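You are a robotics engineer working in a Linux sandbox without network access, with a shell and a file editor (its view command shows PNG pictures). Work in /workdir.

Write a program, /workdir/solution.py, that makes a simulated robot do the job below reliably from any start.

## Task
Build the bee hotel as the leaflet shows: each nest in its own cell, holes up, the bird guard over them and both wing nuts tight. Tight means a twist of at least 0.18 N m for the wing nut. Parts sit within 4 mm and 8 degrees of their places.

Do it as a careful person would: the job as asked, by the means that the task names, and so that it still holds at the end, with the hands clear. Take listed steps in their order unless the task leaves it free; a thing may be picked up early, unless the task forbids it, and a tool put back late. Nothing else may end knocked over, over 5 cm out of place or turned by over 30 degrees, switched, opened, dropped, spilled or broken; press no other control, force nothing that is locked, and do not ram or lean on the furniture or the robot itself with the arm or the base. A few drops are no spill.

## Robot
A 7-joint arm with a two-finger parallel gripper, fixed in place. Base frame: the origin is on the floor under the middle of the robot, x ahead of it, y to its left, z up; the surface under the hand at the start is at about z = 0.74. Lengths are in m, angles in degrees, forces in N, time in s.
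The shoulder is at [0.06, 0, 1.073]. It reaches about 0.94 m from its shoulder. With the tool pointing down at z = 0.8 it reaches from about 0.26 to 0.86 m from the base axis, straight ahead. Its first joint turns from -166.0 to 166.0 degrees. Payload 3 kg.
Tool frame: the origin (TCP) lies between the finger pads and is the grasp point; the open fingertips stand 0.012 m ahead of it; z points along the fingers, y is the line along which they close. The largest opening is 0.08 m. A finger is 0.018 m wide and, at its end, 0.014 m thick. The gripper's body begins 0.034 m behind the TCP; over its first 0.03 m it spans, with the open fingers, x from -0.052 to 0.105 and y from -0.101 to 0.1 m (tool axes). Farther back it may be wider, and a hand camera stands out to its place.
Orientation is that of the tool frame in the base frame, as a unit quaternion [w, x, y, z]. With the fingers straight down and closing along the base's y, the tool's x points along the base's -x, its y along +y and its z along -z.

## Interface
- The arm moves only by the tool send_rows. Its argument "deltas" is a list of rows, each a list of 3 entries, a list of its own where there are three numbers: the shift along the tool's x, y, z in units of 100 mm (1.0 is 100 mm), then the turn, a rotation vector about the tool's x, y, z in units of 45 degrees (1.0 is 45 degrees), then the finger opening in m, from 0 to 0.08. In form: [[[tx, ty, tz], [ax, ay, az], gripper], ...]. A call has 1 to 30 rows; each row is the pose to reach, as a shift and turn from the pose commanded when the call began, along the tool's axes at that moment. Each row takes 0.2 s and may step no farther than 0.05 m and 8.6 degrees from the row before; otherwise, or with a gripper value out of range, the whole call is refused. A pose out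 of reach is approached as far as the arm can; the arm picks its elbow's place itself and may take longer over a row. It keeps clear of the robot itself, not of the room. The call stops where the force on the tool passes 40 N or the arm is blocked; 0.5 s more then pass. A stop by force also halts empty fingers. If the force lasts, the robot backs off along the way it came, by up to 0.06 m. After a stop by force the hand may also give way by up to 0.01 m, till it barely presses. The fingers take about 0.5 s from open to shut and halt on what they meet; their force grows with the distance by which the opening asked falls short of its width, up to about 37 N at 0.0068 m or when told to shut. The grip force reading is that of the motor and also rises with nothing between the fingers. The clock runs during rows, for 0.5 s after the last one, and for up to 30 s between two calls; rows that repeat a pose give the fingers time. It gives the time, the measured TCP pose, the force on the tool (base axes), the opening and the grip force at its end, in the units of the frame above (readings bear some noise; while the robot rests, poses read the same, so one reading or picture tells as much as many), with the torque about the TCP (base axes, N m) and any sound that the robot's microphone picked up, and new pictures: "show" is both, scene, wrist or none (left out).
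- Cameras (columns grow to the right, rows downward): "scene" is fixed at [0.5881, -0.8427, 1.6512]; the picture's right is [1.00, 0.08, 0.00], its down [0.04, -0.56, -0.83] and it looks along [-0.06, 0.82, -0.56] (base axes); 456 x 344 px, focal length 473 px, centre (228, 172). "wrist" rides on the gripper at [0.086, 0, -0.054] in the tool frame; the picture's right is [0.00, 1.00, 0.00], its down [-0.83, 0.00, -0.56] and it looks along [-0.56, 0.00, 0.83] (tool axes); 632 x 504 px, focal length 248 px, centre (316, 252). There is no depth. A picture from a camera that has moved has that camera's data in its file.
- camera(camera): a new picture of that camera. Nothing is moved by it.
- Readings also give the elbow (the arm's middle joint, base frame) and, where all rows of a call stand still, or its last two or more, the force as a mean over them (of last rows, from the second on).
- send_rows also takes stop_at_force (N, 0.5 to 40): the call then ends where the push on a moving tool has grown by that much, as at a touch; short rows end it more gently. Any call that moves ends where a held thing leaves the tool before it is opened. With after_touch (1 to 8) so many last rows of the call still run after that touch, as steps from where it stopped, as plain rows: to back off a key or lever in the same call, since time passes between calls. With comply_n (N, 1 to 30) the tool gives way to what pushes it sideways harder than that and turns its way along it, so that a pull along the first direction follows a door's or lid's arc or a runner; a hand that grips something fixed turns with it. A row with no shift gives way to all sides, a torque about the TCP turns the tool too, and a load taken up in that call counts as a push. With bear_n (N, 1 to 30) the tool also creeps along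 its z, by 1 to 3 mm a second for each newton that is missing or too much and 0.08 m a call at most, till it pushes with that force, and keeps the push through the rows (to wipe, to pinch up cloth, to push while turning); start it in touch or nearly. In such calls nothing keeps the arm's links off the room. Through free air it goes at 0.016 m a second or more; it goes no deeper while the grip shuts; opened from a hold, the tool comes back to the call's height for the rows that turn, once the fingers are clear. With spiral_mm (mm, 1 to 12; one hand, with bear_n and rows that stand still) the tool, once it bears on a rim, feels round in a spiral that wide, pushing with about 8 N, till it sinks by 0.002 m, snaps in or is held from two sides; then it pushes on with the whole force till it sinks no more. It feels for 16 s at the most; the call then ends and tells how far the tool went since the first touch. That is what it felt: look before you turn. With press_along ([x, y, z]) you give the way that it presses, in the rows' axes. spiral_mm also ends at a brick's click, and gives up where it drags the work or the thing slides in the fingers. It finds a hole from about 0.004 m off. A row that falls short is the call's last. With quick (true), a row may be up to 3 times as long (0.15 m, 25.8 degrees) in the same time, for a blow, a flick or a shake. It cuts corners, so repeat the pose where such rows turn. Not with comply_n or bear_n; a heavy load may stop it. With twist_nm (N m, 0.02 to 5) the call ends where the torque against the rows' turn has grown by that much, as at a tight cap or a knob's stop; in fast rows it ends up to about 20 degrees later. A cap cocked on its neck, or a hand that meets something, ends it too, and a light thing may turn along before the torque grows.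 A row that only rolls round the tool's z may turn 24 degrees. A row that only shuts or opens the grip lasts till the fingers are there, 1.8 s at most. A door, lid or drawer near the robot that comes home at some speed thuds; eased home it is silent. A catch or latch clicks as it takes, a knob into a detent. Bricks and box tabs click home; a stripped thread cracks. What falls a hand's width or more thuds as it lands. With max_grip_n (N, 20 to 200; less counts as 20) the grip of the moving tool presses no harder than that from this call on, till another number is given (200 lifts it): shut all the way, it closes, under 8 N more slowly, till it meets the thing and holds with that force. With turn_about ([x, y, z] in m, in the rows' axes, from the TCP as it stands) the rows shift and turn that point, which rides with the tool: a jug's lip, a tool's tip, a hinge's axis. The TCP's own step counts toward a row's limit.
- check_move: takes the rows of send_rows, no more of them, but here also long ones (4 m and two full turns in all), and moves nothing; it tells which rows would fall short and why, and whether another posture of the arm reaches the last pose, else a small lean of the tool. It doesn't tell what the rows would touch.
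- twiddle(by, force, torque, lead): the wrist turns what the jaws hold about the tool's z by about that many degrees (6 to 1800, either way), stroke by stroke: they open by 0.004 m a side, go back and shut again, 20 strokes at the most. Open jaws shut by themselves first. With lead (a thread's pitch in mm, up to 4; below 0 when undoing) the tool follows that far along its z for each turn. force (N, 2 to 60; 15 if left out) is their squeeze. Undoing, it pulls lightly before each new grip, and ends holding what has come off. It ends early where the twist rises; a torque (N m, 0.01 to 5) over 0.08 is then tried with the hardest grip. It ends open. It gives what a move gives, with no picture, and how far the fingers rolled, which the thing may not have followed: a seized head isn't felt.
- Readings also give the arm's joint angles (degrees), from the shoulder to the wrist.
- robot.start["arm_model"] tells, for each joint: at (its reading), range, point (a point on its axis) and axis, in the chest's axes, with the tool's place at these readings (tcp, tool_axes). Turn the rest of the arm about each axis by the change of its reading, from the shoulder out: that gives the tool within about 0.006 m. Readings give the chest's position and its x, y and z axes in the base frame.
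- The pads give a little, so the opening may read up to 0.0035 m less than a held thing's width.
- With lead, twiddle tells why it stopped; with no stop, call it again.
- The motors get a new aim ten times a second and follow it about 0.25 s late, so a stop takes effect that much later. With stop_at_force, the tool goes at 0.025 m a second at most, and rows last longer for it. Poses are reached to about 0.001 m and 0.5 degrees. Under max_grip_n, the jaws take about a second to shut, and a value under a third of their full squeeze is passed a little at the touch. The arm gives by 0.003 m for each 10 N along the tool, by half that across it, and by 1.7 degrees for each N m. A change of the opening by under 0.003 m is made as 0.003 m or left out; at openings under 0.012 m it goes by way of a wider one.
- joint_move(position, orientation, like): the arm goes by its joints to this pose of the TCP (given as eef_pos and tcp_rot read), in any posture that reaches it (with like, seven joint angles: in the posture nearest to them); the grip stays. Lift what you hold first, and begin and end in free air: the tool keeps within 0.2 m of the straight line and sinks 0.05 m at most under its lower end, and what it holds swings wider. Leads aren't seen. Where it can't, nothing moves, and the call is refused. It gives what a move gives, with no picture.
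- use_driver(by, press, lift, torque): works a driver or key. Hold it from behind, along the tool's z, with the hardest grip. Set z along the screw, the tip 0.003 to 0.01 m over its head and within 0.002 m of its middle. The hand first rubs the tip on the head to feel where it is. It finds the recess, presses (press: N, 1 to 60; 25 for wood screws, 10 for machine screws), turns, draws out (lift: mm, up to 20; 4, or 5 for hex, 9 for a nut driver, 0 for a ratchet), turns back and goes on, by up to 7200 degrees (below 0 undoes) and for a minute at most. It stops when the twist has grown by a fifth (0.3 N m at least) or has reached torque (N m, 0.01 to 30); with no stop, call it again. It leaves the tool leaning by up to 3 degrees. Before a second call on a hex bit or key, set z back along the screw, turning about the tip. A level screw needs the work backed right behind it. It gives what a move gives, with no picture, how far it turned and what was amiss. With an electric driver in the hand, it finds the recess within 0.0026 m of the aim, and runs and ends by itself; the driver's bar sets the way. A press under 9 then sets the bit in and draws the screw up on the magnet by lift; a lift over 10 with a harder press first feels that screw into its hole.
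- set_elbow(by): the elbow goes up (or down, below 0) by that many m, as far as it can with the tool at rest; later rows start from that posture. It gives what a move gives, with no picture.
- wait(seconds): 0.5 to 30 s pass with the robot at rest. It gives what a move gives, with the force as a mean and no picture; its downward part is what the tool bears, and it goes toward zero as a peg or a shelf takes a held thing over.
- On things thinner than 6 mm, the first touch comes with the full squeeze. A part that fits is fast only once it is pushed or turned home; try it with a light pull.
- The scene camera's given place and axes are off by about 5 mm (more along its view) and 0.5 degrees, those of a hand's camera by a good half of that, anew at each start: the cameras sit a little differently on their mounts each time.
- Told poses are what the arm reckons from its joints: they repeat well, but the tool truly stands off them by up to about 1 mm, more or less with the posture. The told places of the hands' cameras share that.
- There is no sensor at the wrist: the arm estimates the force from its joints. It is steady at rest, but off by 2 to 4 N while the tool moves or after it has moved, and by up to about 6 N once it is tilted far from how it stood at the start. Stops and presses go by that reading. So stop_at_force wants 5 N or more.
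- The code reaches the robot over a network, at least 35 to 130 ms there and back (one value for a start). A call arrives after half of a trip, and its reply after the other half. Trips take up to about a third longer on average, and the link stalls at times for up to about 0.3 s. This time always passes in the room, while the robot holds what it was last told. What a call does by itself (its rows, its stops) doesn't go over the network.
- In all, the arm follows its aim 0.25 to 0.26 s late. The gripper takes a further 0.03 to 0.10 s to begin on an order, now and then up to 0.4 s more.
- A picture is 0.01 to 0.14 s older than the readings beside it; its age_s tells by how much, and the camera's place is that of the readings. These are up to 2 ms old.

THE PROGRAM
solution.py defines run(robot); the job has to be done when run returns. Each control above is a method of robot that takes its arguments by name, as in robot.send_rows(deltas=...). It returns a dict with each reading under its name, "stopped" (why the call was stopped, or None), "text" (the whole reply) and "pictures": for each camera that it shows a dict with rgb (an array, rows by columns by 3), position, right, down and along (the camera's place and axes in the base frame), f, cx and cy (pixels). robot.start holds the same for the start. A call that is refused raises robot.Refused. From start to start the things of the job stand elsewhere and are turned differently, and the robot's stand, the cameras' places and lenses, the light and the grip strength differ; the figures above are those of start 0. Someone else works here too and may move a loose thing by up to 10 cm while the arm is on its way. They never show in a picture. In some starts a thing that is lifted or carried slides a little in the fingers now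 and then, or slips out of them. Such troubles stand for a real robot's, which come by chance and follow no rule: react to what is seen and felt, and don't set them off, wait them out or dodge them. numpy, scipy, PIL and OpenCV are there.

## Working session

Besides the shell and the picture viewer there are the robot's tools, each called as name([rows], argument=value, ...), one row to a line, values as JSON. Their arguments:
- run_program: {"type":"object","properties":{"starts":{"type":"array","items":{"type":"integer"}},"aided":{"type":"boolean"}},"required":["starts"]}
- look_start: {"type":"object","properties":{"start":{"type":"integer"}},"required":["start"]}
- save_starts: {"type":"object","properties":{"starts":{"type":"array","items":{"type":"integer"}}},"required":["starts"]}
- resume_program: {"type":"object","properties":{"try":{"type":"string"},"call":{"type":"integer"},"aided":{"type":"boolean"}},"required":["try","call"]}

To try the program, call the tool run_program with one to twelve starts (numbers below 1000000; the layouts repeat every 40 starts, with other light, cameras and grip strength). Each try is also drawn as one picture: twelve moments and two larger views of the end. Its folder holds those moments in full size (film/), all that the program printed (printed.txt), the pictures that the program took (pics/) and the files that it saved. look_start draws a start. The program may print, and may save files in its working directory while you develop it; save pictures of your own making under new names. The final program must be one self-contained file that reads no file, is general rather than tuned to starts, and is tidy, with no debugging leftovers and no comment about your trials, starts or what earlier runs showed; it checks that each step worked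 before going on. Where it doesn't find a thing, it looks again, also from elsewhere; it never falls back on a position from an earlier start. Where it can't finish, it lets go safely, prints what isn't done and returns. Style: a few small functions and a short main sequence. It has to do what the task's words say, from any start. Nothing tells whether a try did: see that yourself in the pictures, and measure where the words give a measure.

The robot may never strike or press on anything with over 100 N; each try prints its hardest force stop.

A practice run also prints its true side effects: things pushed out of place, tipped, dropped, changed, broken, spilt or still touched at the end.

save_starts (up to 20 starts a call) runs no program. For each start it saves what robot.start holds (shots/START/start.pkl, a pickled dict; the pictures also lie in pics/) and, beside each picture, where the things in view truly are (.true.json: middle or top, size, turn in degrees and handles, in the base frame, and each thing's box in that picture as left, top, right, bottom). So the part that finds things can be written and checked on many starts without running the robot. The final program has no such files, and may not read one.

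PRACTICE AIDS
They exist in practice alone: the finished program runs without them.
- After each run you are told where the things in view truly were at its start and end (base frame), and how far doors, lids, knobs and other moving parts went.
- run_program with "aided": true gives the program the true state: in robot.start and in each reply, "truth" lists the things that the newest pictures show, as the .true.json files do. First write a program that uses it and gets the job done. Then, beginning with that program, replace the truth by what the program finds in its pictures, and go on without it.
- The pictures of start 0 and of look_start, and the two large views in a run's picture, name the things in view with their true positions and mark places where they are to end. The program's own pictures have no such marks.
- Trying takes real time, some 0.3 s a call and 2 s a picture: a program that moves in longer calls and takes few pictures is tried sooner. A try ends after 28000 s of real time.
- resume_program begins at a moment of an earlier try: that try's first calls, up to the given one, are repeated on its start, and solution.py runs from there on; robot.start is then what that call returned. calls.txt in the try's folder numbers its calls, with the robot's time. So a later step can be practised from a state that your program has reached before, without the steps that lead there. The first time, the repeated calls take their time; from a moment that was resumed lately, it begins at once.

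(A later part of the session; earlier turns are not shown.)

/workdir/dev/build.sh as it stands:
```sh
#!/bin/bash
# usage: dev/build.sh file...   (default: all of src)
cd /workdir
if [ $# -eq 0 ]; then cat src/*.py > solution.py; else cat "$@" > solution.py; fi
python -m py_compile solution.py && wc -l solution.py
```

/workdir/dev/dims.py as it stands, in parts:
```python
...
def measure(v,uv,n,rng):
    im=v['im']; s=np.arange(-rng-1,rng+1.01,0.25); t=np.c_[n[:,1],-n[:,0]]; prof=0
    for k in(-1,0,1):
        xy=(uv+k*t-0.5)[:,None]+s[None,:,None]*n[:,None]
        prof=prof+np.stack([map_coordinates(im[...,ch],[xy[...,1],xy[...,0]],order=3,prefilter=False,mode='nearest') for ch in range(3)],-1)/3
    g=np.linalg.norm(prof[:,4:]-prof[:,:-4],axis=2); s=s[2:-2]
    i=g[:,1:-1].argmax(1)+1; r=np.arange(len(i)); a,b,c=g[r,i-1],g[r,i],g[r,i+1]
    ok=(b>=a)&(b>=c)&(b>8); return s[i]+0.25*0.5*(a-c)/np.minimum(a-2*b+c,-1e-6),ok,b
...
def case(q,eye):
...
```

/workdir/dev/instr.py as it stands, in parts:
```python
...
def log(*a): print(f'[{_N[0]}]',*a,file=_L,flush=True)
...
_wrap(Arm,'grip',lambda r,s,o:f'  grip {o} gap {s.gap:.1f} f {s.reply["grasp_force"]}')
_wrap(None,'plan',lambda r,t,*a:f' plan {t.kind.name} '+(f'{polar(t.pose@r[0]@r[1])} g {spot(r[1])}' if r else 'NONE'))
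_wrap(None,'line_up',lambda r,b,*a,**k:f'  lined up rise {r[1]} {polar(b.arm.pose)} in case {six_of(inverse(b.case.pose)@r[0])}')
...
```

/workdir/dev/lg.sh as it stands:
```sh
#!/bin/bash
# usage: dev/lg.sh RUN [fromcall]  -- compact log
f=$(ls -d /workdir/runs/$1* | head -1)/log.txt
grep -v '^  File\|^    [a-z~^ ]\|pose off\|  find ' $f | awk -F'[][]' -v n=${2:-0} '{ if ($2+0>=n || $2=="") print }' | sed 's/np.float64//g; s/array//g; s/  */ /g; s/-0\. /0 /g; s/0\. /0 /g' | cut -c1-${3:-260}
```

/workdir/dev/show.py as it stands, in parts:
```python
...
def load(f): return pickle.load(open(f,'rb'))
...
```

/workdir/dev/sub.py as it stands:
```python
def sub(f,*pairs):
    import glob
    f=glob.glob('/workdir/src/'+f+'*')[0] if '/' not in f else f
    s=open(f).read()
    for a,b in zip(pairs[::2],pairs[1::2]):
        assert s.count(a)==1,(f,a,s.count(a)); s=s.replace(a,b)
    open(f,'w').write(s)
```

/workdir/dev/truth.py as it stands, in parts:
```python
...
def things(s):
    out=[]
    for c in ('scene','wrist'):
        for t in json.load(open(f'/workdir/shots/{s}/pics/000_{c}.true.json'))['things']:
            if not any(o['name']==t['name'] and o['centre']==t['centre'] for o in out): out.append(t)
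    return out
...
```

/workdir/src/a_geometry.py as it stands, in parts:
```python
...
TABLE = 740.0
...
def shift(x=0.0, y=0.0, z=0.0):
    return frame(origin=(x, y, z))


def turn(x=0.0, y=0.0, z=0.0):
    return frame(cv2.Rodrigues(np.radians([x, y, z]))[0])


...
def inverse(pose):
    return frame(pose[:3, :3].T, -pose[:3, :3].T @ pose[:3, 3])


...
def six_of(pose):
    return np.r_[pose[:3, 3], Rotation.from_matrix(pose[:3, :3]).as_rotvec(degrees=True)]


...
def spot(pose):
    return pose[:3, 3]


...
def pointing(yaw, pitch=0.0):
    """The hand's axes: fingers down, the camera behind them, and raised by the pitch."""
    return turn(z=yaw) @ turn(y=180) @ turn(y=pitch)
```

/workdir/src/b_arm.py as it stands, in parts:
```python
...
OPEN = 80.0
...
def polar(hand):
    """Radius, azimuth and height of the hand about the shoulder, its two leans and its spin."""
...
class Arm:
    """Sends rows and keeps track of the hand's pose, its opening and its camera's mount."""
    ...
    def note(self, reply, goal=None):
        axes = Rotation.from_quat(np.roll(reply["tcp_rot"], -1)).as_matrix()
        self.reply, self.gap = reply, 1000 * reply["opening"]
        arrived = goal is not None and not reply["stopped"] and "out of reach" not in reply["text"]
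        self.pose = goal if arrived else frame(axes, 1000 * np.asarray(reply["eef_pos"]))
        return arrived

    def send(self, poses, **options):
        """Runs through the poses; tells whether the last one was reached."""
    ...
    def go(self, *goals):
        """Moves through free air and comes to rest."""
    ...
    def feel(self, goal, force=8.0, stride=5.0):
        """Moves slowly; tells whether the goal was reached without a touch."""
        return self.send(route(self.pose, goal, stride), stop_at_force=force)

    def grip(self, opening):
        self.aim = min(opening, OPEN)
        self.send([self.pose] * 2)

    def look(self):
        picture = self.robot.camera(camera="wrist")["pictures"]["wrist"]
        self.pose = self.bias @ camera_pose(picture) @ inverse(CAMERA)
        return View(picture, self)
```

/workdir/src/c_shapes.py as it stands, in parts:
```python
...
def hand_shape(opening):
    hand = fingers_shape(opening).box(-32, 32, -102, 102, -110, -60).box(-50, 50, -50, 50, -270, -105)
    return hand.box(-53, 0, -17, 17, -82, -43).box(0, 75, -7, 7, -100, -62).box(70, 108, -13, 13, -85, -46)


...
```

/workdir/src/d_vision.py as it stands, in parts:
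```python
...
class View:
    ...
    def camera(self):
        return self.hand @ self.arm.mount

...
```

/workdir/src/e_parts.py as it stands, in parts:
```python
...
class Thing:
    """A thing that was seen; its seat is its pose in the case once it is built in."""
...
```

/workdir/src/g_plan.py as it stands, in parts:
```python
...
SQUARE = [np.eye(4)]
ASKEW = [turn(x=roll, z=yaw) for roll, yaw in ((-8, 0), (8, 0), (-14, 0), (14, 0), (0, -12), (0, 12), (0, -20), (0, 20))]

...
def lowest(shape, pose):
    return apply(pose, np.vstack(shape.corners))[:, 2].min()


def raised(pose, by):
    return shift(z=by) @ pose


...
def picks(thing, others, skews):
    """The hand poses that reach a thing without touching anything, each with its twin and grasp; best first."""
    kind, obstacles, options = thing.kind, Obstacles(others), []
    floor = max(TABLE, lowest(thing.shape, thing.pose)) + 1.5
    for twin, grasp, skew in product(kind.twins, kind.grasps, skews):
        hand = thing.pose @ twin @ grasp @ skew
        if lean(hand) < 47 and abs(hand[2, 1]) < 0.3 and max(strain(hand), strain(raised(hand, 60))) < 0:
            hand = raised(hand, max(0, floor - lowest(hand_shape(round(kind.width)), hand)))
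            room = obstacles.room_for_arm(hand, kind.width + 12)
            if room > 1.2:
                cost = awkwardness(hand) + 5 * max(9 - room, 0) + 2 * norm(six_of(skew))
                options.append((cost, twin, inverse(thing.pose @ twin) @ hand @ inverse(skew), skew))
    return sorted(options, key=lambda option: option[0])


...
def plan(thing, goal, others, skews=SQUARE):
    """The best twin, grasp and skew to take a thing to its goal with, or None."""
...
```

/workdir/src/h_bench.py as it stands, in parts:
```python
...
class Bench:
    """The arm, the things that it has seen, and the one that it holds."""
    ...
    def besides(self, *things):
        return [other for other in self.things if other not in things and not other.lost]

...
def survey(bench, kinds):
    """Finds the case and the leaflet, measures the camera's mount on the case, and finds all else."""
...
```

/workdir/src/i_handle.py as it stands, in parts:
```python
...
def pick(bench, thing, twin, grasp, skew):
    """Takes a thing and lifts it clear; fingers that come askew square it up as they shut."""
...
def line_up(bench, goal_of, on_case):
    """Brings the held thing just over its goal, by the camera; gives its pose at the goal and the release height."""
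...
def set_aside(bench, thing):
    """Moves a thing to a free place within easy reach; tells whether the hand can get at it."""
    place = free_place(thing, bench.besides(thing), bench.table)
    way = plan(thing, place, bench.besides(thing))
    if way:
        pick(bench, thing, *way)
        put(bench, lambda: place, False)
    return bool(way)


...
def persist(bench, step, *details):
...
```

```bash
cd /workdir && python - <<'EOF'
import sys; sys.path.insert(0,'dev')
from sub import sub
sub('g_','floor = max(TABLE, lowest(thing.shape, thing.pose)) + 1.5','floor = max(TABLE, lowest(thing.shape, thing.pose)) + (4.5 if kind is GUARD else 1.5)',
'lowest(hand_shape(round(kind.width)), hand)','lowest(hand_shape(kind.width + 12), hand)',
'((-8, 0), (8, 0), (-14, 0), (14, 0), (0, -12), (0, 12), (0, -20), (0, 20))','((-6, 0), (6, 0), (-10, 0), (10, 0), (0, -12), (0, 12), (0, -22), (0, 22))')
sub('i_','way = plan(thing, place, bench.besides(thing))','way = plan(thing, place, bench.besides(thing)) or plan(thing, place, bench.besides(thing), ASKEW)')
sub('dev/instr.py',"f'{polar(t.pose@r[0]@r[1])} g {spot(r[1])}'","f'{polar(t.pose@r[0]@r[1]@r[2])} g {spot(r[1])} skew {six_of(r[2])[3:]}'")
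EOF
export OMP_NUM_THREADS=1 OPENBLAS_NUM_THREADS=1; python dev/tplan.py 15 35 16 19 12 27 31
cat > /tmp/exp.py <<'EOF'

def run(robot):
    bench = Bench(robot)
    print(survey(bench, [LONG, SHORT, SHORT, BOARD, GUARD, LOG, PALE, RED, GREY, BROWN, REED, REED, NUT, NUT, SPACER, SPACER]))
    for kind, seat in STEPS:
        persist(bench, advance, kind, seat)
    _pk.dump(dict(things=[(t.kind.name,t.pose,t.seat) for t in bench.things],mount=bench.arm.mount,bias=bench.arm.bias,table=bench.table,middle=bench.middle,call=_N[0]),open('state.pkl','wb'))
EOF
dev/build.sh src/*.py /tmp/exp.py dev/instr.py
```

```text
15 red ne lean30 rise3; [brown : aside brown  lean45 skew[10.  0.  0.]] (6s)
35 grey n lean30 rise23; [bird g: aside bird g lean15 skew[10.  0.  0.]] (6s)
16 spacer lean33 rise1 (6s)
19  (8s)
12 spacer lean21 rise1 (5s)
27 spacer lean21 rise1 (8s)
31 spacer lean45 rise13 (5s)
1223 solution.py
```

run_program(starts=[6,35], aided=true)

```text
start 6: the program ran to its end; ended at 433 s after 269 calls; force stops 0; side effects: none; picture: runs/017_start6/film.png
truly, at the start (base frame, m): bee hotel case middle [0.379, 0.487, 0.814], turned -48.0 degrees; long divider middle [0.497, 0.196, 0.79], turned -45.0 degrees; short divider middle [0.434, 0.171, 0.79], turned -45.0 degrees; spacer middle [0.606, 0.396, 0.759], turned 90.0 degrees; short divider middle [0.393, 0.13, 0.79], turned -45.0 degrees; spacer middle [0.276, 0.314, 0.759], turned -76.0 degrees; pale nest block middle [0.04, 0.667, 0.785], turned 171.0 degrees; reed bundle middle [0.207, 0.366, 0.785], turned 19.0 degrees; red nest block middle [0.038, 0.802, 0.785], turned -133.0 degrees; grey nest block middle [0.226, 0.625, 0.785], turned 15.0 degrees; brown nest block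 middle [0.112, 0.743, 0.785], turned 32.0 degrees; reed bundle middle [0.164, 0.559, 0.785], turned -160.0 degrees; nest log middle [0.128, 0.441, 0.785], turned -141.0 degrees; bird guard middle [0.601, 0.28, 0.748], turned -50.0 degrees; wing nut middle [0.544, 0.061, 0.772], turned -45.0 degrees; wing nut middle [0.503, 0.02, 0.772], turned -45.0 degrees
truly, at the end (base frame, m): bee hotel case middle [0.379, 0.487, 0.814], turned -48.0 degrees; long divider middle [0.353, 0.463, 0.788], turned -48.0 degrees; short divider middle [0.372, 0.441, 0.788], turned -137.0 degrees; short divider middle [0.333, 0.484, 0.788], turned -138.0 degrees; spacer middle [0.308, 0.421, 0.842], turned -38.0 degrees; pale nest block middle [0.335, 0.525, 0.798], turned 132.0 degrees; reed bundle middle [0.371, 0.399, 0.798], turned -30.0 degrees; red nest block middle [0.414, 0.439, 0.798], turned -138.0 degrees; grey nest block middle [0.292, 0.485, 0.798], turned 42.0 degrees; brown nest block middle [0.331, 0.444, 0.798], turned -48.0 degrees; reed bundle middle [0.376, 0.482, 0.798], turned -72.0 degrees; nest log middle [0.422, 0.524, 0.798], turned 164.0 degrees; bird guard middle [0.353, 0.462, 0.869], turned -48.0 degrees; wing nut middle [0.544, 0.061, 0.772], turned -45.0 degrees; wing nut middle [0.503, 0.02, 0.772], turned -45.0 degrees; leaflet middle [0.555, 0.651, 0.873], turned -51.0 degrees
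[]

start 35: the program ran to its end; ended at 418 s after 273 calls; force stops 0; side effects: none; picture: runs/017_start35/film.png
truly, at the start (base frame, m): bee hotel case middle [0.447, 0.559, 0.814], turned -46.0 degrees; long divider middle [0.547, 0.282, 0.79], turned -43.0 degrees; short divider middle [0.484, 0.257, 0.79], turned -43.0 degrees; spacer middle [0.663, 0.069, 0.759], turned 163.0 degrees; short divider middle [0.444, 0.214, 0.79], turned -43.0 degrees; spacer middle [0.567, 0.346, 0.759], turned -161.0 degrees; pale nest block middle [0.24, 0.433, 0.785], turned 118.0 degrees; reed bundle middle [0.156, 0.52, 0.785], turned 3.0 degrees; red nest block middle [0.269, 0.604, 0.785], turned 50.0 degrees; grey nest block middle [0.341, 0.794, 0.785], turned -52.0 degrees; brown nest block middle [0.333, 0.679, 0.785], turned 161.0 degrees; reed bundle middle [0.216, 0.778, 0.785], turned -128.0 degrees; nest log middle [0.175, 0.702, 0.785], turned -76.0 degrees; bird guard middle [0.803, 0.368, 0.748], turned -142.0 degrees; wing nut middle [0.598, 0.15, 0.772], turned -43.0 degrees; wing nut middle [0.558, 0.107, 0.772], turned -43.0 degrees
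truly, at the end (base frame, m): bee hotel case middle [0.447, 0.559, 0.814], turned -46.0 degrees; long divider middle [0.422, 0.534, 0.788], turned -46.0 degrees; short divider middle [0.402, 0.555, 0.788], turned -136.0 degrees; spacer middle [0.378, 0.492, 0.842], turned -140.0 degrees; short divider middle [0.442, 0.514, 0.788], turned -136.0 degrees; pale nest block middle [0.404, 0.596, 0.798], turned 135.0 degrees; reed bundle middle [0.444, 0.555, 0.798], turned 76.0 degrees; red nest block middle [0.483, 0.512, 0.798], turned 134.0 degrees; grey nest block middle [0.362, 0.556, 0.798], turned 44.0 degrees; brown nest block middle [0.401, 0.513, 0.798], turned 44.0 degrees; reed bundle middle [0.442, 0.472, 0.798], turned -159.0 degrees; nest log middle [0.489, 0.598, 0.798], turned -121.0 degrees; bird guard middle [0.422, 0.534, 0.869], turned 134.0 degrees; wing nut middle [0.598, 0.15, 0.772], turned -43.0 degrees; wing nut middle [0.558, 0.107, 0.772], turned -43.0 degrees; leaflet middle [0.628, 0.702, 0.873], turned -46.0 degrees
[]
```

```bash
cd /workdir && dev/lg.sh 017_start35 | grep -v ' fit ' | grep 'TROUBLE\|CALL\|feel False' | cut -c1-250; dev/lg.sh 017_start35 250 | tail -32 | cut -c1-170;  dev/lg.sh 017_start6 | grep 'TROUBLE\|CALL\|feel False' | cut -c1-250
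cat > dev/resume.py <<'EOF'

def restore(robot, run):
    st=_pk.load(open(f'/workdir/runs/{run}/state.pkl','rb')); b=Bench.__new__(Bench); a=b.arm=Arm.__new__(Arm)
    a.robot,a.mount,a.bias,a.aim=robot,st['mount'],st['bias'],OPEN; a.note(robot.start)
    kinds={v.name:v for v in globals().values() if isinstance(v,Kind)}
    b.things=[Thing(kinds[n],p,s) for n,p,s in st['things']]; b.case=b.things[0]; b.held=b.grasp=None; b.table,b.middle=st['table'],st['middle']; _B[0]=b
    return b
EOF
cat > /tmp/exp.py <<'EOF'

def run(robot):
    bench = restore(robot,'017_start6'); arm=bench.arm
    nut=[t for t in bench.things if t.kind is NUT][0]
    goal=lambda: bench.case.pose@shift(0,-61,150)
    def st(tag):
        r=arm.reply; log(tag,r['time_s'],'z',round(r['eef_pos'][2]*1000-TABLE,1),'xy',(np.array(r['eef_pos'][:2])*1000-spot(goal())[:2]),'spin',round(polar(arm.pose)[5]),'F',r['ft_force'],'T',r['wrist_torque'],'gap',arm.gap,r['stopped'])
    pick(bench,nut,*plan(nut,goal(),bench.besides(nut)))
    line_up(bench,goal,True); st('lined'); log('grasp',six_of(bench.grasp@inverse(pointing(0))))
    bench.look()
    arm.feel(raised(arm.pose,-12),6,2); st('felt'); bench.look()
    r=robot.twiddle(by=360,force=20,lead=1.0,torque=0.3); log(r['text']); arm.note(r); st('twiddled'); bench.look()
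    robot.camera(camera='scene')
EOF
dev/build.sh src/*.py /tmp/exp.py dev/instr.py dev/resume.py
```

```text
[250] TRUE held bird guard err(tool) [-0.43 0 -0.74] tilt 4 believed 0.0
[250] fit bird guard hand 0.44 [ 0.39 0.41 -0.12 1.16 -0.1 -0.18] [250]
[250] fit bird guard hand 0.57 [ 0.08 0.12 3.78 -0.99 -0.41 -0.6 ] [250]
[252] TRUE held bird guard err(tool) [-0.73 -0.3 -4.97] tilt 2 believed 0.0
[252] fit bird guard hand 0.56 [-0.28 0.09 0.11 0.15 0.29 0 ] [252]
[252] fit bird guard hand 0.58 [-0.34 0.09 0.2 0.16 0.39 0.01] [252]
[253] lined up rise 1 [670.04 2.19 774.92 -15.15 -2.59 87.86] in case [ 596.94 -153.07 0 0 0 45.69] 
[254] feel True left [0 0 0.] 
[255] grip 25 gap 24.8 f 0.1 
[256] === advance bird guard False t=395.6 
[256] plan bird guard [670.47 2.14 758. 0 0 87.86] g [ 0 25. 18.] skew [0 0 0.] 
[258] fit bird guard 0.94 [-0.76 1.05 0 0 0 -0.57] [258]
[260] fit bird guard 0.89 [-0.03 0.15 0 0 0 0.01] [260]
[260] fit bird guard 0.92 [ 0.01 -0.06 0 0 0 0.01] [260, 258]
[262] feel True left [ 0 0 0.] 
[263] grip 0 gap 17.0 f 43.4 
[266] TRUE held bird guard err(tool) [0.86 0.94 0.23] tilt 0 believed 0.0
[266] fit bird guard hand 0.91 [-0.33 0 0.66 0.14 0.37 -0.16] [266]
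[266] fit bird guard hand 0.91 [-0.33 0 0.67 0.14 0.37 -0.17] [266]
[266] fit case 0.88 [ 0.39 -0.14 0 0 0 -0.02] [266]
[268] TRUE held bird guard err(tool) [0.21 0.83 0.13] tilt 0 believed 0.0
[268] fit bird guard hand 0.90 [-0.05 -0.02 0 -0.01 0.01 0.02] [268]
[268] fit bird guard hand 0.90 [-0.05 -0.02 -0.01 -0.01 0.01 0.02] [268]
[268] fit case 0.76 [-0.21 -0.2 0 0 0 -0.18] [268]
[269] lined up rise 1 [669.51 55.38 911.69 0 0 -11.42] in case [ 0 0 120 0 0 0.] 
[270] feel True left [0 0 0.] 
[271] grip 25 gap 25.1 f 0.0 
[273] fit bird guard 0.90 [ 0.03 -0.14 0.33 -0.18 0.06 -0.25] [273]
[273] === advance bird guard True t=418.0 
[227] TROUBLE in advance : the reed bundle is not where it was
1236 solution.py
```

resume_program(try="017_start6", call=269, aided=true)

```text
start 6: the program ran to its end; ended at 475 s after 19 calls; force stops 0; side effects: none; picture: runs/018_start6/film.png
truly, at the start (base frame, m): bee hotel case middle [0.379, 0.487, 0.814], turned -48.0 degrees; long divider middle [0.497, 0.196, 0.79], turned -45.0 degrees; short divider middle [0.434, 0.171, 0.79], turned -45.0 degrees; spacer middle [0.606, 0.396, 0.759], turned 90.0 degrees; short divider middle [0.393, 0.13, 0.79], turned -45.0 degrees; spacer middle [0.276, 0.314, 0.759], turned -76.0 degrees; pale nest block middle [0.04, 0.667, 0.785], turned 171.0 degrees; reed bundle middle [0.207, 0.366, 0.785], turned 19.0 degrees; red nest block middle [0.038, 0.802, 0.785], turned -133.0 degrees; grey nest block middle [0.226, 0.625, 0.785], turned 15.0 degrees; brown nest block middle [0.112, 0.743, 0.785], turned 32.0 degrees; reed bundle middle [0.164, 0.559, 0.785], turned -160.0 degrees; nest log middle [0.128, 0.441, 0.785], turned -141.0 degrees;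 bird guard middle [0.601, 0.28, 0.748], turned -50.0 degrees; wing nut middle [0.544, 0.061, 0.772], turned -45.0 degrees; wing nut middle [0.503, 0.02, 0.772], turned -45.0 degrees
truly, at the end (base frame, m): bee hotel case middle [0.379, 0.486, 0.814], turned -47.0 degrees; long divider middle [0.353, 0.462, 0.788], turned -47.0 degrees; short divider middle [0.372, 0.441, 0.788], turned -137.0 degrees; spacer middle [0.397, 0.503, 0.842], turned 121.0 degrees; short divider middle [0.333, 0.483, 0.788], turned -138.0 degrees; spacer middle [0.308, 0.42, 0.842], turned -37.0 degrees; pale nest block middle [0.335, 0.524, 0.798], turned 132.0 degrees; reed bundle middle [0.371, 0.398, 0.798], turned -30.0 degrees; red nest block middle [0.414, 0.438, 0.798], turned -137.0 degrees; grey nest block middle [0.292, 0.484, 0.798], turned 42.0 degrees; brown nest block middle [0.331, 0.443, 0.798], turned -48.0 degrees; reed bundle middle [0.376, 0.482, 0.798], turned -72.0 degrees; nest log middle [0.422, 0.524, 0.798], turned 164.0 degrees; bird guard middle [0.352, 0.462, 0.869], turned -48.0 degrees; wing nut middle [0.544, 0.061, 0.772], turned -45.0 degrees; wing nut middle [0.308, 0.421, 0.893], turned 109.0 degrees
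```

```bash
cd /workdir; dev/lg.sh 018_start6 0 600; ls runs/018_start6/pics | tail -12
```

```text
[0] plan wing nut [442.82 2.51 775. 0 0 132.33] g [ 0 0 14.] skew [0 0 0.] 
[2] fit wing nut 0.85 [ 0.07 0.44 0 0 0 0.12] [2]
[4] fit wing nut 0.86 [ 0.32 0.4 0 0 0 0.41] [4]
[4] fit wing nut 0.79 [-0.08 -0.14 0 0 0 -0.79] [4, 2]
[6] feel True left [0 0 0.] 
[7] grip 0 gap 16.1 f 30.9 
[10] TRUE held wing nut err(tool) [-0.06 0.05 -0.28] tilt 0 believed 0.0
[10] fit wing nut hand 0.71 [-0.51 -0.03 -0.02 0.07 -0.31 -0.25] [10]
[10] fit wing nut hand 0.80 [-1.48 -0.1 0.6 0.32 -1.05 -0.83] [10]
[10] fit case 0.64 [-0.48 -0.74 0 0 0 -0.16] [10]
[12] TRUE held wing nut err(tool) [ 0.29 -0.12 -0.44] tilt 1 believed 0.0
[12] fit wing nut hand 0.80 [-0.41 -0.03 0.27 -0.2 -0.04 -0.27] [12]
[12] fit wing nut hand 0.79 [-1.13 -0.05 0.75 -0.31 -0.53 -0.69] [12]
[12] fit case 0.73 [ 0.31 0.85 0 0 0 0.37] [12]
[13] lined up rise 1 [488.19 59.4 907.28 0 0 72.65] in case [ 0 -61. 150 0 0 180.] 
[13] lined 453.3 z 166.8 xy [-0.05 -0.93] spin 73 F [-1.4, 1.2, 0.8] T [-0.17, -0.14, -0.04] gap 16.1 None
[13] grasp [-0.92 0.07 14.28 -0.13 0.35 -0.52]
[14] TRUE held wing nut err(tool) [ 0.49 0.16 -0.98] tilt 0 believed 0.0
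[15] CALL send_rows {'stop_at_force': 6} | eef_pos: [0.308, 0.4208, 0.8964] ; ft_force: [-0.1, 0.2, 3.6] ; wrist_torque: [-0.16, 0.05, -0.13] ; opening: 0.0157 ; grasp_force: 31.0 ; joint angles: [98.1, 8.6, -37.8, 139.5, 9.4, 34.2, -79.3] ; stopped in row 7: the force on the tool changed by as much as was asked; the commanded pose now lies on the row's line, as far along as the tool got
[15] feel False left [-0.36 1.06 1.1 ] 
[15] felt 455.7 z 156.4 xy [ 0.05 -0.13] spin 73 F [-0.1, 0.2, 3.6] T [-0.16, 0.05, -0.13] gap 15.7 stopped in row 7: the force on the tool changed by as much as was asked; the commanded pose now lies on the row's line, as far along as the tool got
[16] TRUE held wing nut err(tool) [ 0.13 -0.13 -0.86] tilt 0 believed 0.0
[17] CALL twiddle {'by': 360, 'force': 20, 'lead': 1.0, 'torque': 0.3} | eef_pos: [0.3077, 0.4207, 0.8954] ; ft_force: [0.3, 0.8, 2.4] ; mean force: [-0.27, 1.11, 2.0] ; wrist_torque: [-0.08, 0.09, 0.07] ; opening: 0.0262 ; grasp_force: 0.1 ; joint angles: [78.0, 7.2, -18.2, 139.6, 4.0, 33.7, 104.5] ; fingers rolled: 360.0 ; strokes: 3
[17] time_s: 474.6
eef_pos: [0.3077, 0.4207, 0.8954]
tcp_rot: [0.001, 0.406, 0.914, -0.001]
ft_force: [0.3, 0.8, 2.4]
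opening: 0.0262
grasp_force: 0.1
joint angles: [78.0, 7.2, -18.2, 139.6, 4.0, 33.7, 104.5]
elbow: [0.1098, 0.11, 1.3769]
chest position: [0.0002, 0.0001, 1.0729]
chest axes: [[1.0, 0.0, 0.0], [0.0, 1.0, 0.0], [0.0, 0.0, 1.0]]
fingers rolled: 360.0
strokes: 3
[17] twiddled 474.6 z 155.4 xy [-0.25 -0.23] spin -107 F [0.3, 0.8, 2.4] T [-0.08, 0.09, 0.07] gap 26.200000000000003 None
[18] TRUE held wing nut err(tool) [ 1.1 0.33 -0.8 ] tilt 0 believed 0.0
317_wrist.json
317_wrist.png
319_wrist.json
319_wrist.png
321_wrist.json
321_wrist.png
323_wrist.json
323_wrist.png
326_wrist.json
326_wrist.png
327_scene.json
327_scene.png
```

```bash
cd /workdir && python - <<'EOF'
import cv2,numpy as np
ims=[cv2.resize(cv2.imread(f'runs/018_start6/pics/{n}_wrist.png')[230:440,210:420],None,fx=2,fy=2,interpolation=cv2.INTER_CUBIC) for n in (321,323,326)]
cv2.imwrite('view/a.png',np.hstack(ims))
EOF
tail -8 runs/018_start6/calls.txt; dev/lg.sh 017_start6 220 | head -24 | cut -c1-150
```

```text
281 451.9 s camera
282 453.3 s send_rows
283 453.4 s camera
284 455.7 s send_rows
285 455.8 s camera
286 474.6 s twiddle
287 474.7 s camera
288 474.8 s camera
[220] TRUE held grey nest block err(tool) [ 0.95 0.01 -0.7 ] tilt 1 believed 0.0
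[220] TRUE off reed bundle [-55.43 0.3 0 ] at [0.15, 0.364, 0.785] tilt 0
[220] fit grey nest block hand 0.77 [0 0.01 -0.08 0 0.2 -0.01] [220]
[220] fit grey nest block hand 0.73 [-0.5 -0.09 -0.21 -0.12 0.97 0 ] [220]
[220] fit case 0.78 [ 0.25 0.04 0 0 0 0.01] [220]
[221] lined up rise 19 [537.71 64.29 916.18 0 0 67.99] in case [-58. -29. 12. 0 0 180.] 
[222] feel True left [0 0 0.] 
[223] grip 57 gap 57.0 f 0.1 
[225] TRUE off reed bundle [-55.43 0.3 0 ] at [0.15, 0.364, 0.785] tilt 0
[225] fit grey nest block 0.94 [-0.82 -0.17 -1.44 0.07 -0.37 -0.47] [225]
[225] === advance grey nest block True t=363.7 
[225] plan reed bundle [391.7 68.21 825. 0 0 51.79] g [ 0 0 85.] skew [0 0 0.] 
[227] TRUE off reed bundle [-55.43 0.3 0 ] at [0.15, 0.364, 0.785] tilt 0
[227] fit reed bundle 0.09 [ 1.8 -0.57 0 0 0 0 ] [227]
[227] TROUBLE in advance : the reed bundle is not where it was
[228] grip 80.0 gap 79.8 f 0.1 
[231] TRUE off reed bundle [-55.43 0.3 0 ] at [0.15, 0.364, 0.785] tilt 0
[233] TRUE off reed bundle [-55.43 0.3 0 ] at [0.15, 0.364, 0.785] tilt 0
[235] TRUE off reed bundle [-55.43 0.3 0 ] at [0.15, 0.364, 0.785] tilt 0
[235] === recovered 
[235] plan reed bundle [374.15 76.2 825. 0 0 43.79] g [ 0 0 85.] skew [0 0 0.] 
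[237] fit reed bundle 0.71 [ 0.05 0.9 0 0 0 0 ] [237]
[239] fit reed bundle 0.72 [-0.43 0.71 0 0 0 0 ] [239]
[239] fit reed bundle 0.68 [ 0.07 -0.11 0 0 0 0 ] [239, 237]
```

View /workdir/view/a.png

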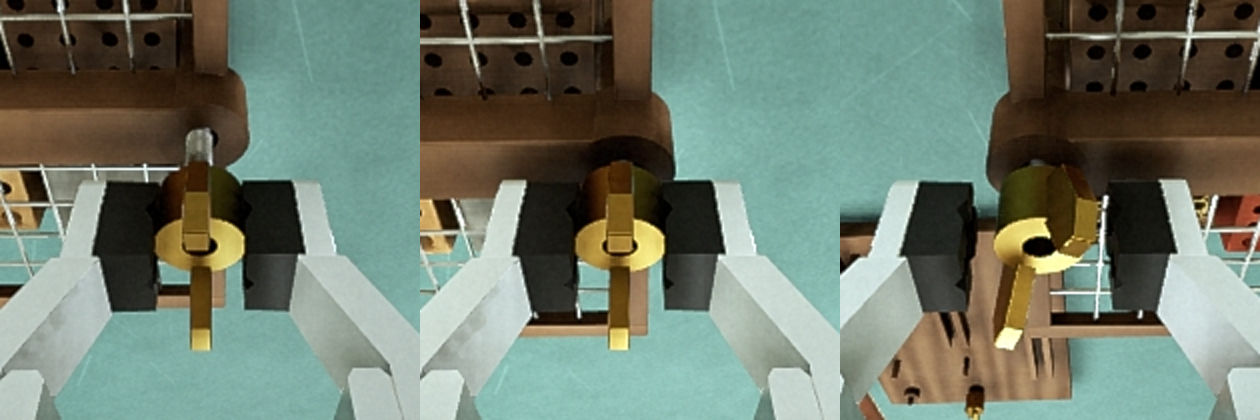

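```bash
cd /workdir && cat > /tmp/exp.py <<'EOF'

def run(robot):
    bench = restore(robot,'017_start6'); arm=bench.arm; arm.aim=0
    def st(tag):
        r=arm.reply; tr={t['name']:t for t in r.get('truth',[])}
        log(tag,r['time_s'],'z',round(r['eef_pos'][2]*1000-TABLE,1),'xy',(np.array(r['eef_pos'][:2])*1000-xy),'spin',round(polar(arm.pose)[5]),'F',r['ft_force'],'T',r['wrist_torque'],'gap',round(arm.gap,1),(r['stopped'] or '')[:60])
    xy=spot(arm.pose)[:2].copy(); st('start')
    def roll(deg,step,**k):
        n=int(abs(deg)/step)+1; p=arm.pose
        rows=[[[0,0,0],[0,0,deg*(i+1)/n/45],arm.aim/1000] for i in range(n)]
        r=robot.send_rows(deltas=rows+[rows[-1]],**k); arm.note(r); return r
    def level():
        p=polar(arm.pose); return shift(*xy,p[2])@pointing(p[1]+p[5])
    for k in range(16):
        r=roll(polar(arm.pose)[5]+85,12,bear_n=6,twist_nm=0.15); st(f'stroke{k}')
        if k==0: log(r['text'])
        if r['stopped']:
            log(r['text'][-400:]); r=robot.wait(seconds=1); arm.note(r); st('wait')
            if r['eef_pos'][2]*1000-TABLE<151.5: break
            continue
        arm.grip(56); st('open'); arm.go(level()); roll(-180,23); arm.grip(0); st('shut')
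    bench.look()
    for k in range(8):
        roll(3,4); r=robot.wait(seconds=0.6); arm.note(r); st('more')
    bench.look()
EOF
dev/build.sh src/*.py /tmp/exp.py dev/instr.py dev/resume.py
```

```text
1248 solution.py
```

resume_program(try="018_start6", call=285, aided=true)

```text
start 6: the program ran to its end; ended at 517 s after 39 calls; force stops 0; side effects: hotel nut1 is still touched; picture: runs/019_start6/film.png
truly, at the start (base frame, m): bee hotel case middle [0.379, 0.487, 0.814], turned -48.0 degrees; long divider middle [0.497, 0.196, 0.79], turned -45.0 degrees; short divider middle [0.434, 0.171, 0.79], turned -45.0 degrees; spacer middle [0.606, 0.396, 0.759], turned 90.0 degrees; short divider middle [0.393, 0.13, 0.79], turned -45.0 degrees; spacer middle [0.276, 0.314, 0.759], turned -76.0 degrees; pale nest block middle [0.04, 0.667, 0.785], turned 171.0 degrees; reed bundle middle [0.207, 0.366, 0.785], turned 19.0 degrees; red nest block middle [0.038, 0.802, 0.785], turned -133.0 degrees; grey nest block middle [0.226, 0.625, 0.785], turned 15.0 degrees; brown nest block middle [0.112, 0.743, 0.785], turned 32.0 degrees; reed bundle middle [0.164, 0.559, 0.785], turned -160.0 degrees; nest log middle [0.128, 0.441, 0.785], turned -141.0 degrees; bird guard middle [0.601, 0.28, 0.748], turned -50.0 degrees; wing nut middle [0.544, 0.061, 0.772], turned -45.0 degrees; wing nut middle [0.503, 0.02, 0.772], turned -45.0 degrees
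truly, at the end (base frame, m): bee hotel case middle [0.379, 0.486, 0.814], turned -47.0 degrees; short divider middle [0.372, 0.441, 0.788], turned -137.0 degrees; short divider middle [0.333, 0.483, 0.788], turned -138.0 degrees; spacer middle [0.308, 0.42, 0.842], turned -37.0 degrees; pale nest block middle [0.335, 0.524, 0.798], turned 132.0 degrees; reed bundle middle [0.371, 0.398, 0.798], turned -30.0 degrees; red nest block middle [0.414, 0.438, 0.798], turned -137.0 degrees; grey nest block middle [0.292, 0.484, 0.798], turned 42.0 degrees; brown nest block middle [0.331, 0.443, 0.798], turned -48.0 degrees; reed bundle middle [0.376, 0.482, 0.798], turned -72.0 degrees; nest log middle [0.421, 0.524, 0.798], turned 164.0 degrees; bird guard middle [0.352, 0.462, 0.869], turned -48.0 degrees; wing nut middle [0.544, 0.061, 0.772], turned -45.0 degrees; wing nut middle [0.308, 0.421, 0.892], turned 21.0 degrees; leaflet middle [0.555, 0.651, 0.873], turned -51.0 degrees; divider board middle [0.475, 0.13, 0.754], turned -45.0 degrees
```

```bash
cd /workdir; dev/lg.sh 019_start6 0 200 | grep -v 'grip\|TRUE off\|CALL wait'
```

```text
[0] start 455.8 z 156.5 xy [0 0.] spin 72 F [0.0, 0.7, 2.9] T [-0.15, 0.06, -0.13] gap 15.7 
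[1] CALL send_rows {'bear_n': 6, 'twist_nm': 0.15} | eef_pos: [0.3077, 0.4205, 0.8965] ; ft_force: [-1.4, 1.2, 2.2] ; wrist_torque: [-0.22, -0.21, -0.01] ; opening: 0.0157 ; grasp_force: 31.0 ; joint 
[1] stroke0 456.8 z 156.5 xy [0 0.] spin 70 F [-1.4, 1.2, 2.2] T [-0.22, -0.21, -0.01] gap 15.7 stopped in row 2: the torque grew by the amount asked; the c
[1] time_s: 456.8
eef_pos: [0.3077, 0.4205, 0.8965]
tcp_rot: [0.001, 0.904, -0.427, 0.0]
opening: 0.0157
grasp_force: 31.0
joint angles: [97.2, 8.5, -37.0, 139.5, 9.1, 34.1, -76.4]
elbow: [0.095, 0.1172, 1.3761]
joints allow a turn about the tool's z of: [220.0, -130.0]
chest position: [0.0002, 0.0001, 1.0729]
chest axes: [[1.0, 0.0, 0.0], [0.0, 1.0, 0.0], [0.0, 0.0, 1.0]]
stopped in row 2: the torque grew by the amount asked; the commanded pose is now the measured one
[1] , -0.21, -0.01]
opening: 0.0157
grasp_force: 31.0
joint angles: [97.2, 8.5, -37.0, 139.5, 9.1, 34.1, -76.4]
elbow: [0.095, 0.1172, 1.3761]
joints allow a turn about the tool's z of: [220.0, -130.0]
chest position: [0.0002, 0.0001, 1.0729]
chest axes: [[1.0, 0.0, 0.0], [0.0, 1.0, 0.0], [0.0, 0.0, 1.0]]
stopped in row 2: the torque grew by the amount asked; the commanded pose is now the measured one
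[2] wait 458.4 z 156.5 xy [0 0.] spin 70 F [-1.4, 1.2, 2.4] T [-0.21, -0.2, 0.0] gap 15.7 
[3] stroke1 462.2 z 156.1 xy [-0.2 0.2] spin -86 F [-1.0, -0.8, 5.7] T [-0.33, -0.24, 0.03] gap 15.7 
[4] open 463.4 z 154.0 xy [0 0.5] spin -86 F [0.0, -0.1, 2.2] T [-0.2, -0.03, -0.05] gap 56.0 
[7] shut 468.5 z 154.6 xy [ 0.3 -0.1] spin 95 F [-0.9, 1.6, 1.8] T [-0.21, -0.16, -0.07] gap 15.7 
[8] CALL send_rows {'bear_n': 6, 'twist_nm': 0.15} | eef_pos: [0.3073, 0.4207, 0.8941] ; ft_force: [-1.9, 1.9, 1.2] ; wrist_torque: [-0.24, -0.17, 0.0] ; opening: 0.0157 ; grasp_force: 31.3 ; joint an
[8] stroke2 473.2 z 154.1 xy [-0.4 0.2] spin -70 F [-1.9, 1.9, 1.2] T [-0.24, -0.17, 0.0] gap 15.7 stopped in row 15: the torque grew by the amount asked; the 
[8] .24, -0.17, 0.0]
opening: 0.0157
grasp_force: 31.3
joint angles: [91.8, 8.2, -31.6, 139.7, 7.8, 33.5, 64.5]
elbow: [0.1001, 0.1159, 1.376]
joints allow a turn about the tool's z of: [80.0, -280.0]
chest position: [0.0002, 0.0001, 1.0729]
chest axes: [[1.0, 0.0, 0.0], [0.0, 1.0, 0.0], [0.0, 0.0, 1.0]]
stopped in row 15: the torque grew by the amount asked; the commanded pose is now the measured one
[9] wait 474.8 z 154.1 xy [-0.4 0.2] spin -70 F [-1.3, 1.0, 1.2] T [-0.23, -0.17, -0.01] gap 15.7 
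[10] stroke3 476.1 z 154.1 xy [-0.4 0.3] spin -85 F [-1.0, -0.7, 6.3] T [-0.29, 0.02, -0.01] gap 15.7 
[11] open 477.7 z 154.0 xy [-0.4 0.2] spin -85 F [-0.3, 0.8, 1.2] T [-0.24, 0.0, -0.01] gap 56.0 
[14] shut 482.6 z 152.0 xy [-0.1 0.1] spin 95 F [0.6, -0.2, 0.8] T [-0.13, -0.03, 0.01] gap 16.1 
[15] stroke4 487.0 z 151.6 xy [0.1 0 ] spin -85 F [-2.2, -0.1, 6.1] T [-0.24, -0.32, -0.13] gap 16.1 
[16] open 488.6 z 151.6 xy [0.1 0 ] spin -85 F [-1.6, 1.1, 1.4] T [-0.22, -0.36, -0.13] gap 56.0 
[19] shut 493.7 z 149.3 xy [ 0.3 -0.2] spin 95 F [-0.3, 1.6, 1.5] T [-0.14, 0.01, -0.04] gap 16.1 
[20] CALL send_rows {'bear_n': 6, 'twist_nm': 0.15} | eef_pos: [0.3074, 0.4202, 0.889] ; ft_force: [-1.0, 1.7, 1.4] ; wrist_torque: [-0.28, -0.1, -0.11] ; opening: 0.0161 ; grasp_force: 30.3 ; joint a
[20] stroke5 497.1 z 149.0 xy [-0.3 -0.3] spin -12 F [-1.0, 1.7, 1.4] T [-0.28, -0.1, -0.11] gap 16.1 stopped in row 11: the torque grew by the amount asked; the 
[20] 0.28, -0.1, -0.11]
opening: 0.0161
grasp_force: 30.3
joint angles: [72.7, 7.8, -12.9, 139.7, 3.2, 32.8, 9.9]
elbow: [0.114, 0.112, 1.375]
joints allow a turn about the tool's z of: [110.0, -220.0]
chest position: [0.0002, 0.0001, 1.0729]
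chest axes: [[1.0, 0.0, 0.0], [0.0, 1.0, 0.0], [0.0, 0.0, 1.0]]
stopped in row 11: the torque grew by the amount asked; the commanded pose is now the measured one
[21] wait 498.7 z 149.0 xy [-0.3 -0.3] spin -12 F [-1.0, 1.4, 1.4] T [-0.3, -0.11, -0.11] gap 16.1 
[24] more 501.1 z 149.0 xy [-0.3 -0.3] spin -16 F [0.6, 1.2, 1.1] T [-0.14, 0.03, -0.12] gap 16.1 
[26] more 503.3 z 149.0 xy [-0.4 -0.3] spin -18 F [-0.8, 0.6, 3.4] T [-0.23, 0.01, -0.05] gap 16.1 
[28] more 505.6 z 149.0 xy [-0.4 -0.2] spin -21 F [0.1, 1.1, 1.1] T [-0.22, -0.06, -0.11] gap 16.1 
[30] more 507.9 z 149.0 xy [-0.4 -0.2] spin -25 F [-0.3, 1.4, 1.9] T [-0.32, -0.11, -0.14] gap 16.1 
[32] more 510.1 z 149.0 xy [-0.4 -0.2] spin -28 F [-0.2, 1.7, 0.3] T [-0.16, 0.07, -0.07] gap 16.1 
[34] more 512.4 z 149.0 xy [-0.4 -0.2] spin -30 F [0.1, 2.3, 1.2] T [-0.34, -0.03, -0.05] gap 16.1 
[36] more 514.6 z 149.0 xy [-0.4 -0.2] spin -34 F [-1.1, 0.0, 1.5] T [-0.06, -0.2, -0.14] gap 16.1 
[38] more 516.8 z 149.0 xy [-0.4 -0.1] spin -37 F [-0.3, 0.1, 1.5] T [0.01, -0.07, -0.16] gap 16.1 
```

```bash
cd /workdir && cat > /tmp/exp.py <<'EOF'

def run(robot):
    bench = restore(robot,'017_start6'); arm=bench.arm; arm.aim=0
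    def st(tag):
        r=arm.reply
        log(tag,r['time_s'],'z',round(r['eef_pos'][2]*1000-TABLE,1),'spin',round(polar(arm.pose)[5],1),'F',r['ft_force'],'Tz',r['wrist_torque'][2],'gap',round(arm.gap,1),(r['stopped'] or '')[:40],[l for l in r['text'].split('\n') if 'heard' in l])
    def tr():
        t=robot.camera(camera='wrist')['truth']; log('   truth',[(x['name'][:8],x['centre'],x['yaw']) for x in t if x['name'] in('bee hotel case','wing nut') and x['centre'][2]>0.8])
    xy=spot(arm.pose)[:2].copy(); z=arm.pose[2,3]; st('start')
    def roll(deg,step,**k):
        n=int(abs(deg)/step)+1; p=arm.pose
        return arm.send([p@turn(z=deg*(i+1)/n)@shift(z=max(deg,0)/360*(i+1)/n) for i in [*range(n),n-1]],**k)
    for k in range(20):
        ok=roll(polar(arm.pose)[5]+85,12,twist_nm=0.3); st(f'stroke{k}')
        if not ok: break
        arm.grip(50); roll(-180,23); arm.grip(0)
        if k%4==0: tr()
    tr()
    for k in range(14):
        arm.note(robot.wait(seconds=0.6),arm.pose); st('held'); t=arm.reply['wrist_torque'][2]
        if k%3==0: arm.grip(26); st('  open'); arm.grip(0); st('  shut'); tr()
        if abs(t)>1.6 or polar(arm.pose)[5]<-110: break
        roll(5,3)
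    tr()
EOF
dev/build.sh src/*.py /tmp/exp.py dev/instr.py dev/resume.py
```

```text
1247 solution.py
```

resume_program(try="018_start6", call=285, aided=true)

```text
start 6: the program ran to its end; ended at 533 s after 51 calls; force stops 0; side effects: hotel nut1 is still touched; picture: runs/020_start6/film.png
truly, at the start (base frame, m): bee hotel case middle [0.379, 0.487, 0.814], turned -48.0 degrees; long divider middle [0.497, 0.196, 0.79], turned -45.0 degrees; short divider middle [0.434, 0.171, 0.79], turned -45.0 degrees; spacer middle [0.606, 0.396, 0.759], turned 90.0 degrees; short divider middle [0.393, 0.13, 0.79], turned -45.0 degrees; spacer middle [0.276, 0.314, 0.759], turned -76.0 degrees; pale nest block middle [0.04, 0.667, 0.785], turned 171.0 degrees; reed bundle middle [0.207, 0.366, 0.785], turned 19.0 degrees; red nest block middle [0.038, 0.802, 0.785], turned -133.0 degrees; grey nest block middle [0.226, 0.625, 0.785], turned 15.0 degrees; brown nest block middle [0.112, 0.743, 0.785], turned 32.0 degrees; reed bundle middle [0.164, 0.559, 0.785], turned -160.0 degrees; nest log middle [0.128, 0.441, 0.785], turned -141.0 degrees; bird guard middle [0.601, 0.28, 0.748], turned -50.0 degrees; wing nut middle [0.544, 0.061, 0.772], turned -45.0 degrees; wing nut middle [0.503, 0.02, 0.772], turned -45.0 degrees
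truly, at the end (base frame, m): bee hotel case middle [0.379, 0.486, 0.814], turned -47.0 degrees; long divider middle [0.353, 0.462, 0.788], turned -47.0 degrees; short divider middle [0.372, 0.44, 0.788], turned -137.0 degrees; spacer middle [0.397, 0.503, 0.842], turned 121.0 degrees; short divider middle [0.333, 0.483, 0.788], turned -137.0 degrees; spacer middle [0.308, 0.42, 0.842], turned -37.0 degrees; pale nest block middle [0.335, 0.524, 0.798], turned 132.0 degrees; reed bundle middle [0.371, 0.398, 0.798], turned -30.0 degrees; red nest block middle [0.414, 0.438, 0.798], turned -137.0 degrees; grey nest block middle [0.292, 0.484, 0.798], turned 42.0 degrees; brown nest block middle [0.331, 0.443, 0.798], turned -47.0 degrees; reed bundle middle [0.376, 0.482, 0.798], turned -72.0 degrees; nest log middle [0.421, 0.524, 0.798], turned 164.0 degrees; bird guard middle [0.352, 0.462, 0.869], turned -47.0 degrees; wing nut middle [0.544, 0.061, 0.772], turned -45.0 degrees; wing nut middle [0.308, 0.421, 0.891], turned 124.0 degrees
```

```bash
cd /workdir; dev/lg.sh 020_start6 0 170 | grep -v 'grip\|TRUE off\|CALL'
```

```text
[0] start 455.8 z 156.5 spin 72.5 F [0.0, 0.7, 2.9] Tz -0.13 gap 15.7 []
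[1] stroke0 461.9 z 156.2 spin -85.0 F [-0.5, 4.4, 0.5] Tz 0.08 gap 15.7 []
[5] truth [('bee hote', [0.379, 0.486, 0.814], -47.0), ('wing nut', [0.308, 0.421, 0.893], 153.0)]
[6] stroke1 470.9 z 155.6 spin -85.0 F [-1.5, 3.9, 1.3] Tz -0.09 gap 15.7 []
[10] stroke2 479.8 z 155.0 spin -85.0 F [-4.1, 0.3, 0.5] Tz 0.03 gap 15.7 []
[14] stroke3 489.0 z 154.7 spin -85.0 F [-1.4, 0.2, 2.5] Tz -0.17 gap 15.7 []
[18] stroke4 499.5 z 154.3 spin -69.7 F [-1.6, 1.8, 0.6] Tz -0.21 gap 15.7 stopped in row 16: the torque grew by th []
[19] truth [('bee hote', [0.379, 0.486, 0.814], -47.0), ('wing nut', [0.308, 0.421, 0.892], 168.0)]
[20] held 500.9 z 154.3 spin -69.7 F [-0.8, 1.6, 0.6] Tz -0.22 gap 15.7 []
[21] open 502.1 z 154.3 spin -69.7 F [-0.6, 1.8, 0.6] Tz -0.19 gap 25.9 []
[22] shut 503.3 z 154.3 spin -69.7 F [-0.6, 1.7, 0.7] Tz -0.19 gap 15.7 []
[23] truth [('bee hote', [0.379, 0.486, 0.814], -47.0), ('wing nut', [0.308, 0.421, 0.892], 168.0)]
[25] held 505.9 z 154.3 spin -74.7 F [-0.2, 0.9, 0.9] Tz -0.15 gap 15.7 []
[27] held 508.3 z 154.3 spin -79.7 F [0.2, 0.9, 1.0] Tz 0.12 gap 15.7 []
[29] held 510.7 z 154.2 spin -84.7 F [-1.1, 0.2, 0.9] Tz -0.13 gap 15.7 []
[30] open 512.0 z 154.3 spin -84.7 F [-1.1, -0.6, 0.8] Tz -0.07 gap 25.9 []
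[31] shut 513.2 z 154.3 spin -84.7 F [-1.1, -0.8, 0.9] Tz -0.07 gap 15.7 []
[32] truth [('bee hote', [0.379, 0.486, 0.814], -47.0), ('wing nut', [0.308, 0.421, 0.891], 154.0)]
[34] held 515.7 z 154.3 spin -89.7 F [0.0, 0.5, 2.0] Tz -0.06 gap 15.7 []
[36] held 518.1 z 154.3 spin -94.7 F [-0.6, 1.1, 1.7] Tz -0.14 gap 15.7 []
[38] held 520.6 z 154.3 spin -99.7 F [-0.5, 2.0, 1.2] Tz 0.12 gap 15.7 []
[39] open 521.9 z 154.3 spin -99.7 F [-0.7, 2.0, 1.2] Tz 0.14 gap 25.9 []
[40] shut 523.1 z 154.3 spin -99.7 F [-0.6, 1.8, 1.2] Tz 0.13 gap 15.7 []
[41] truth [('bee hote', [0.379, 0.486, 0.814], -47.0), ('wing nut', [0.308, 0.421, 0.891], 139.0)]
[43] held 525.6 z 154.3 spin -104.7 F [-2.1, 0.3, 1.8] Tz -0.01 gap 15.7 []
[45] held 528.1 z 154.3 spin -109.7 F [-0.7, 1.1, 2.3] Tz 0.11 gap 15.7 []
[47] held 530.5 z 154.3 spin -114.7 F [-1.3, 0.4, 1.5] Tz 0.01 gap 15.7 []
[48] open 531.7 z 154.3 spin -114.7 F [-0.2, 1.3, 1.1] Tz -0.03 gap 25.9 []
[49] shut 532.9 z 154.3 spin -114.7 F [0.0, 1.4, 1.0] Tz -0.03 gap 15.7 []
[50] truth [('bee hote', [0.379, 0.486, 0.814], -47.0), ('wing nut', [0.308, 0.421, 0.891], 124.0)]
[51] truth [('bee hote', [0.379, 0.486, 0.814], -47.0), ('wing nut', [0.308, 0.421, 0.891], 124.0)]
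```

```bash
cd /workdir && python - <<'EOF'
s=open('/tmp/exp.py').read()
a=s.index('    for k in range(20):')
s=s[:a]+'''    def measure():
        arm.note(robot.wait(seconds=0.6),arm.pose); t=arm.reply['wrist_torque'][2]; st('held'); arm.grip(26); st('  open'); d=t-arm.reply['wrist_torque'][2]; log('  twist',round(d,2)); tr(); return d
    def back():
        if polar(arm.pose)[5]<-20: arm.grip(50); roll(-180,23)
        arm.grip(0)
    back()
    for k in range(25):
        ok=roll(polar(arm.pose)[5]+85,12,twist_nm=0.35); st(f'stroke{k}')
        if not ok and abs(measure())>0.12: break
        back()
    for k in range(8):
        back(); roll(10,2.5)
        if abs(measure())>1.3: break
'''
open('/tmp/exp.py','w').write(s)
EOF
dev/build.sh src/*.py /tmp/exp.py dev/instr.py dev/resume.py
```

```text
1248 solution.py
```

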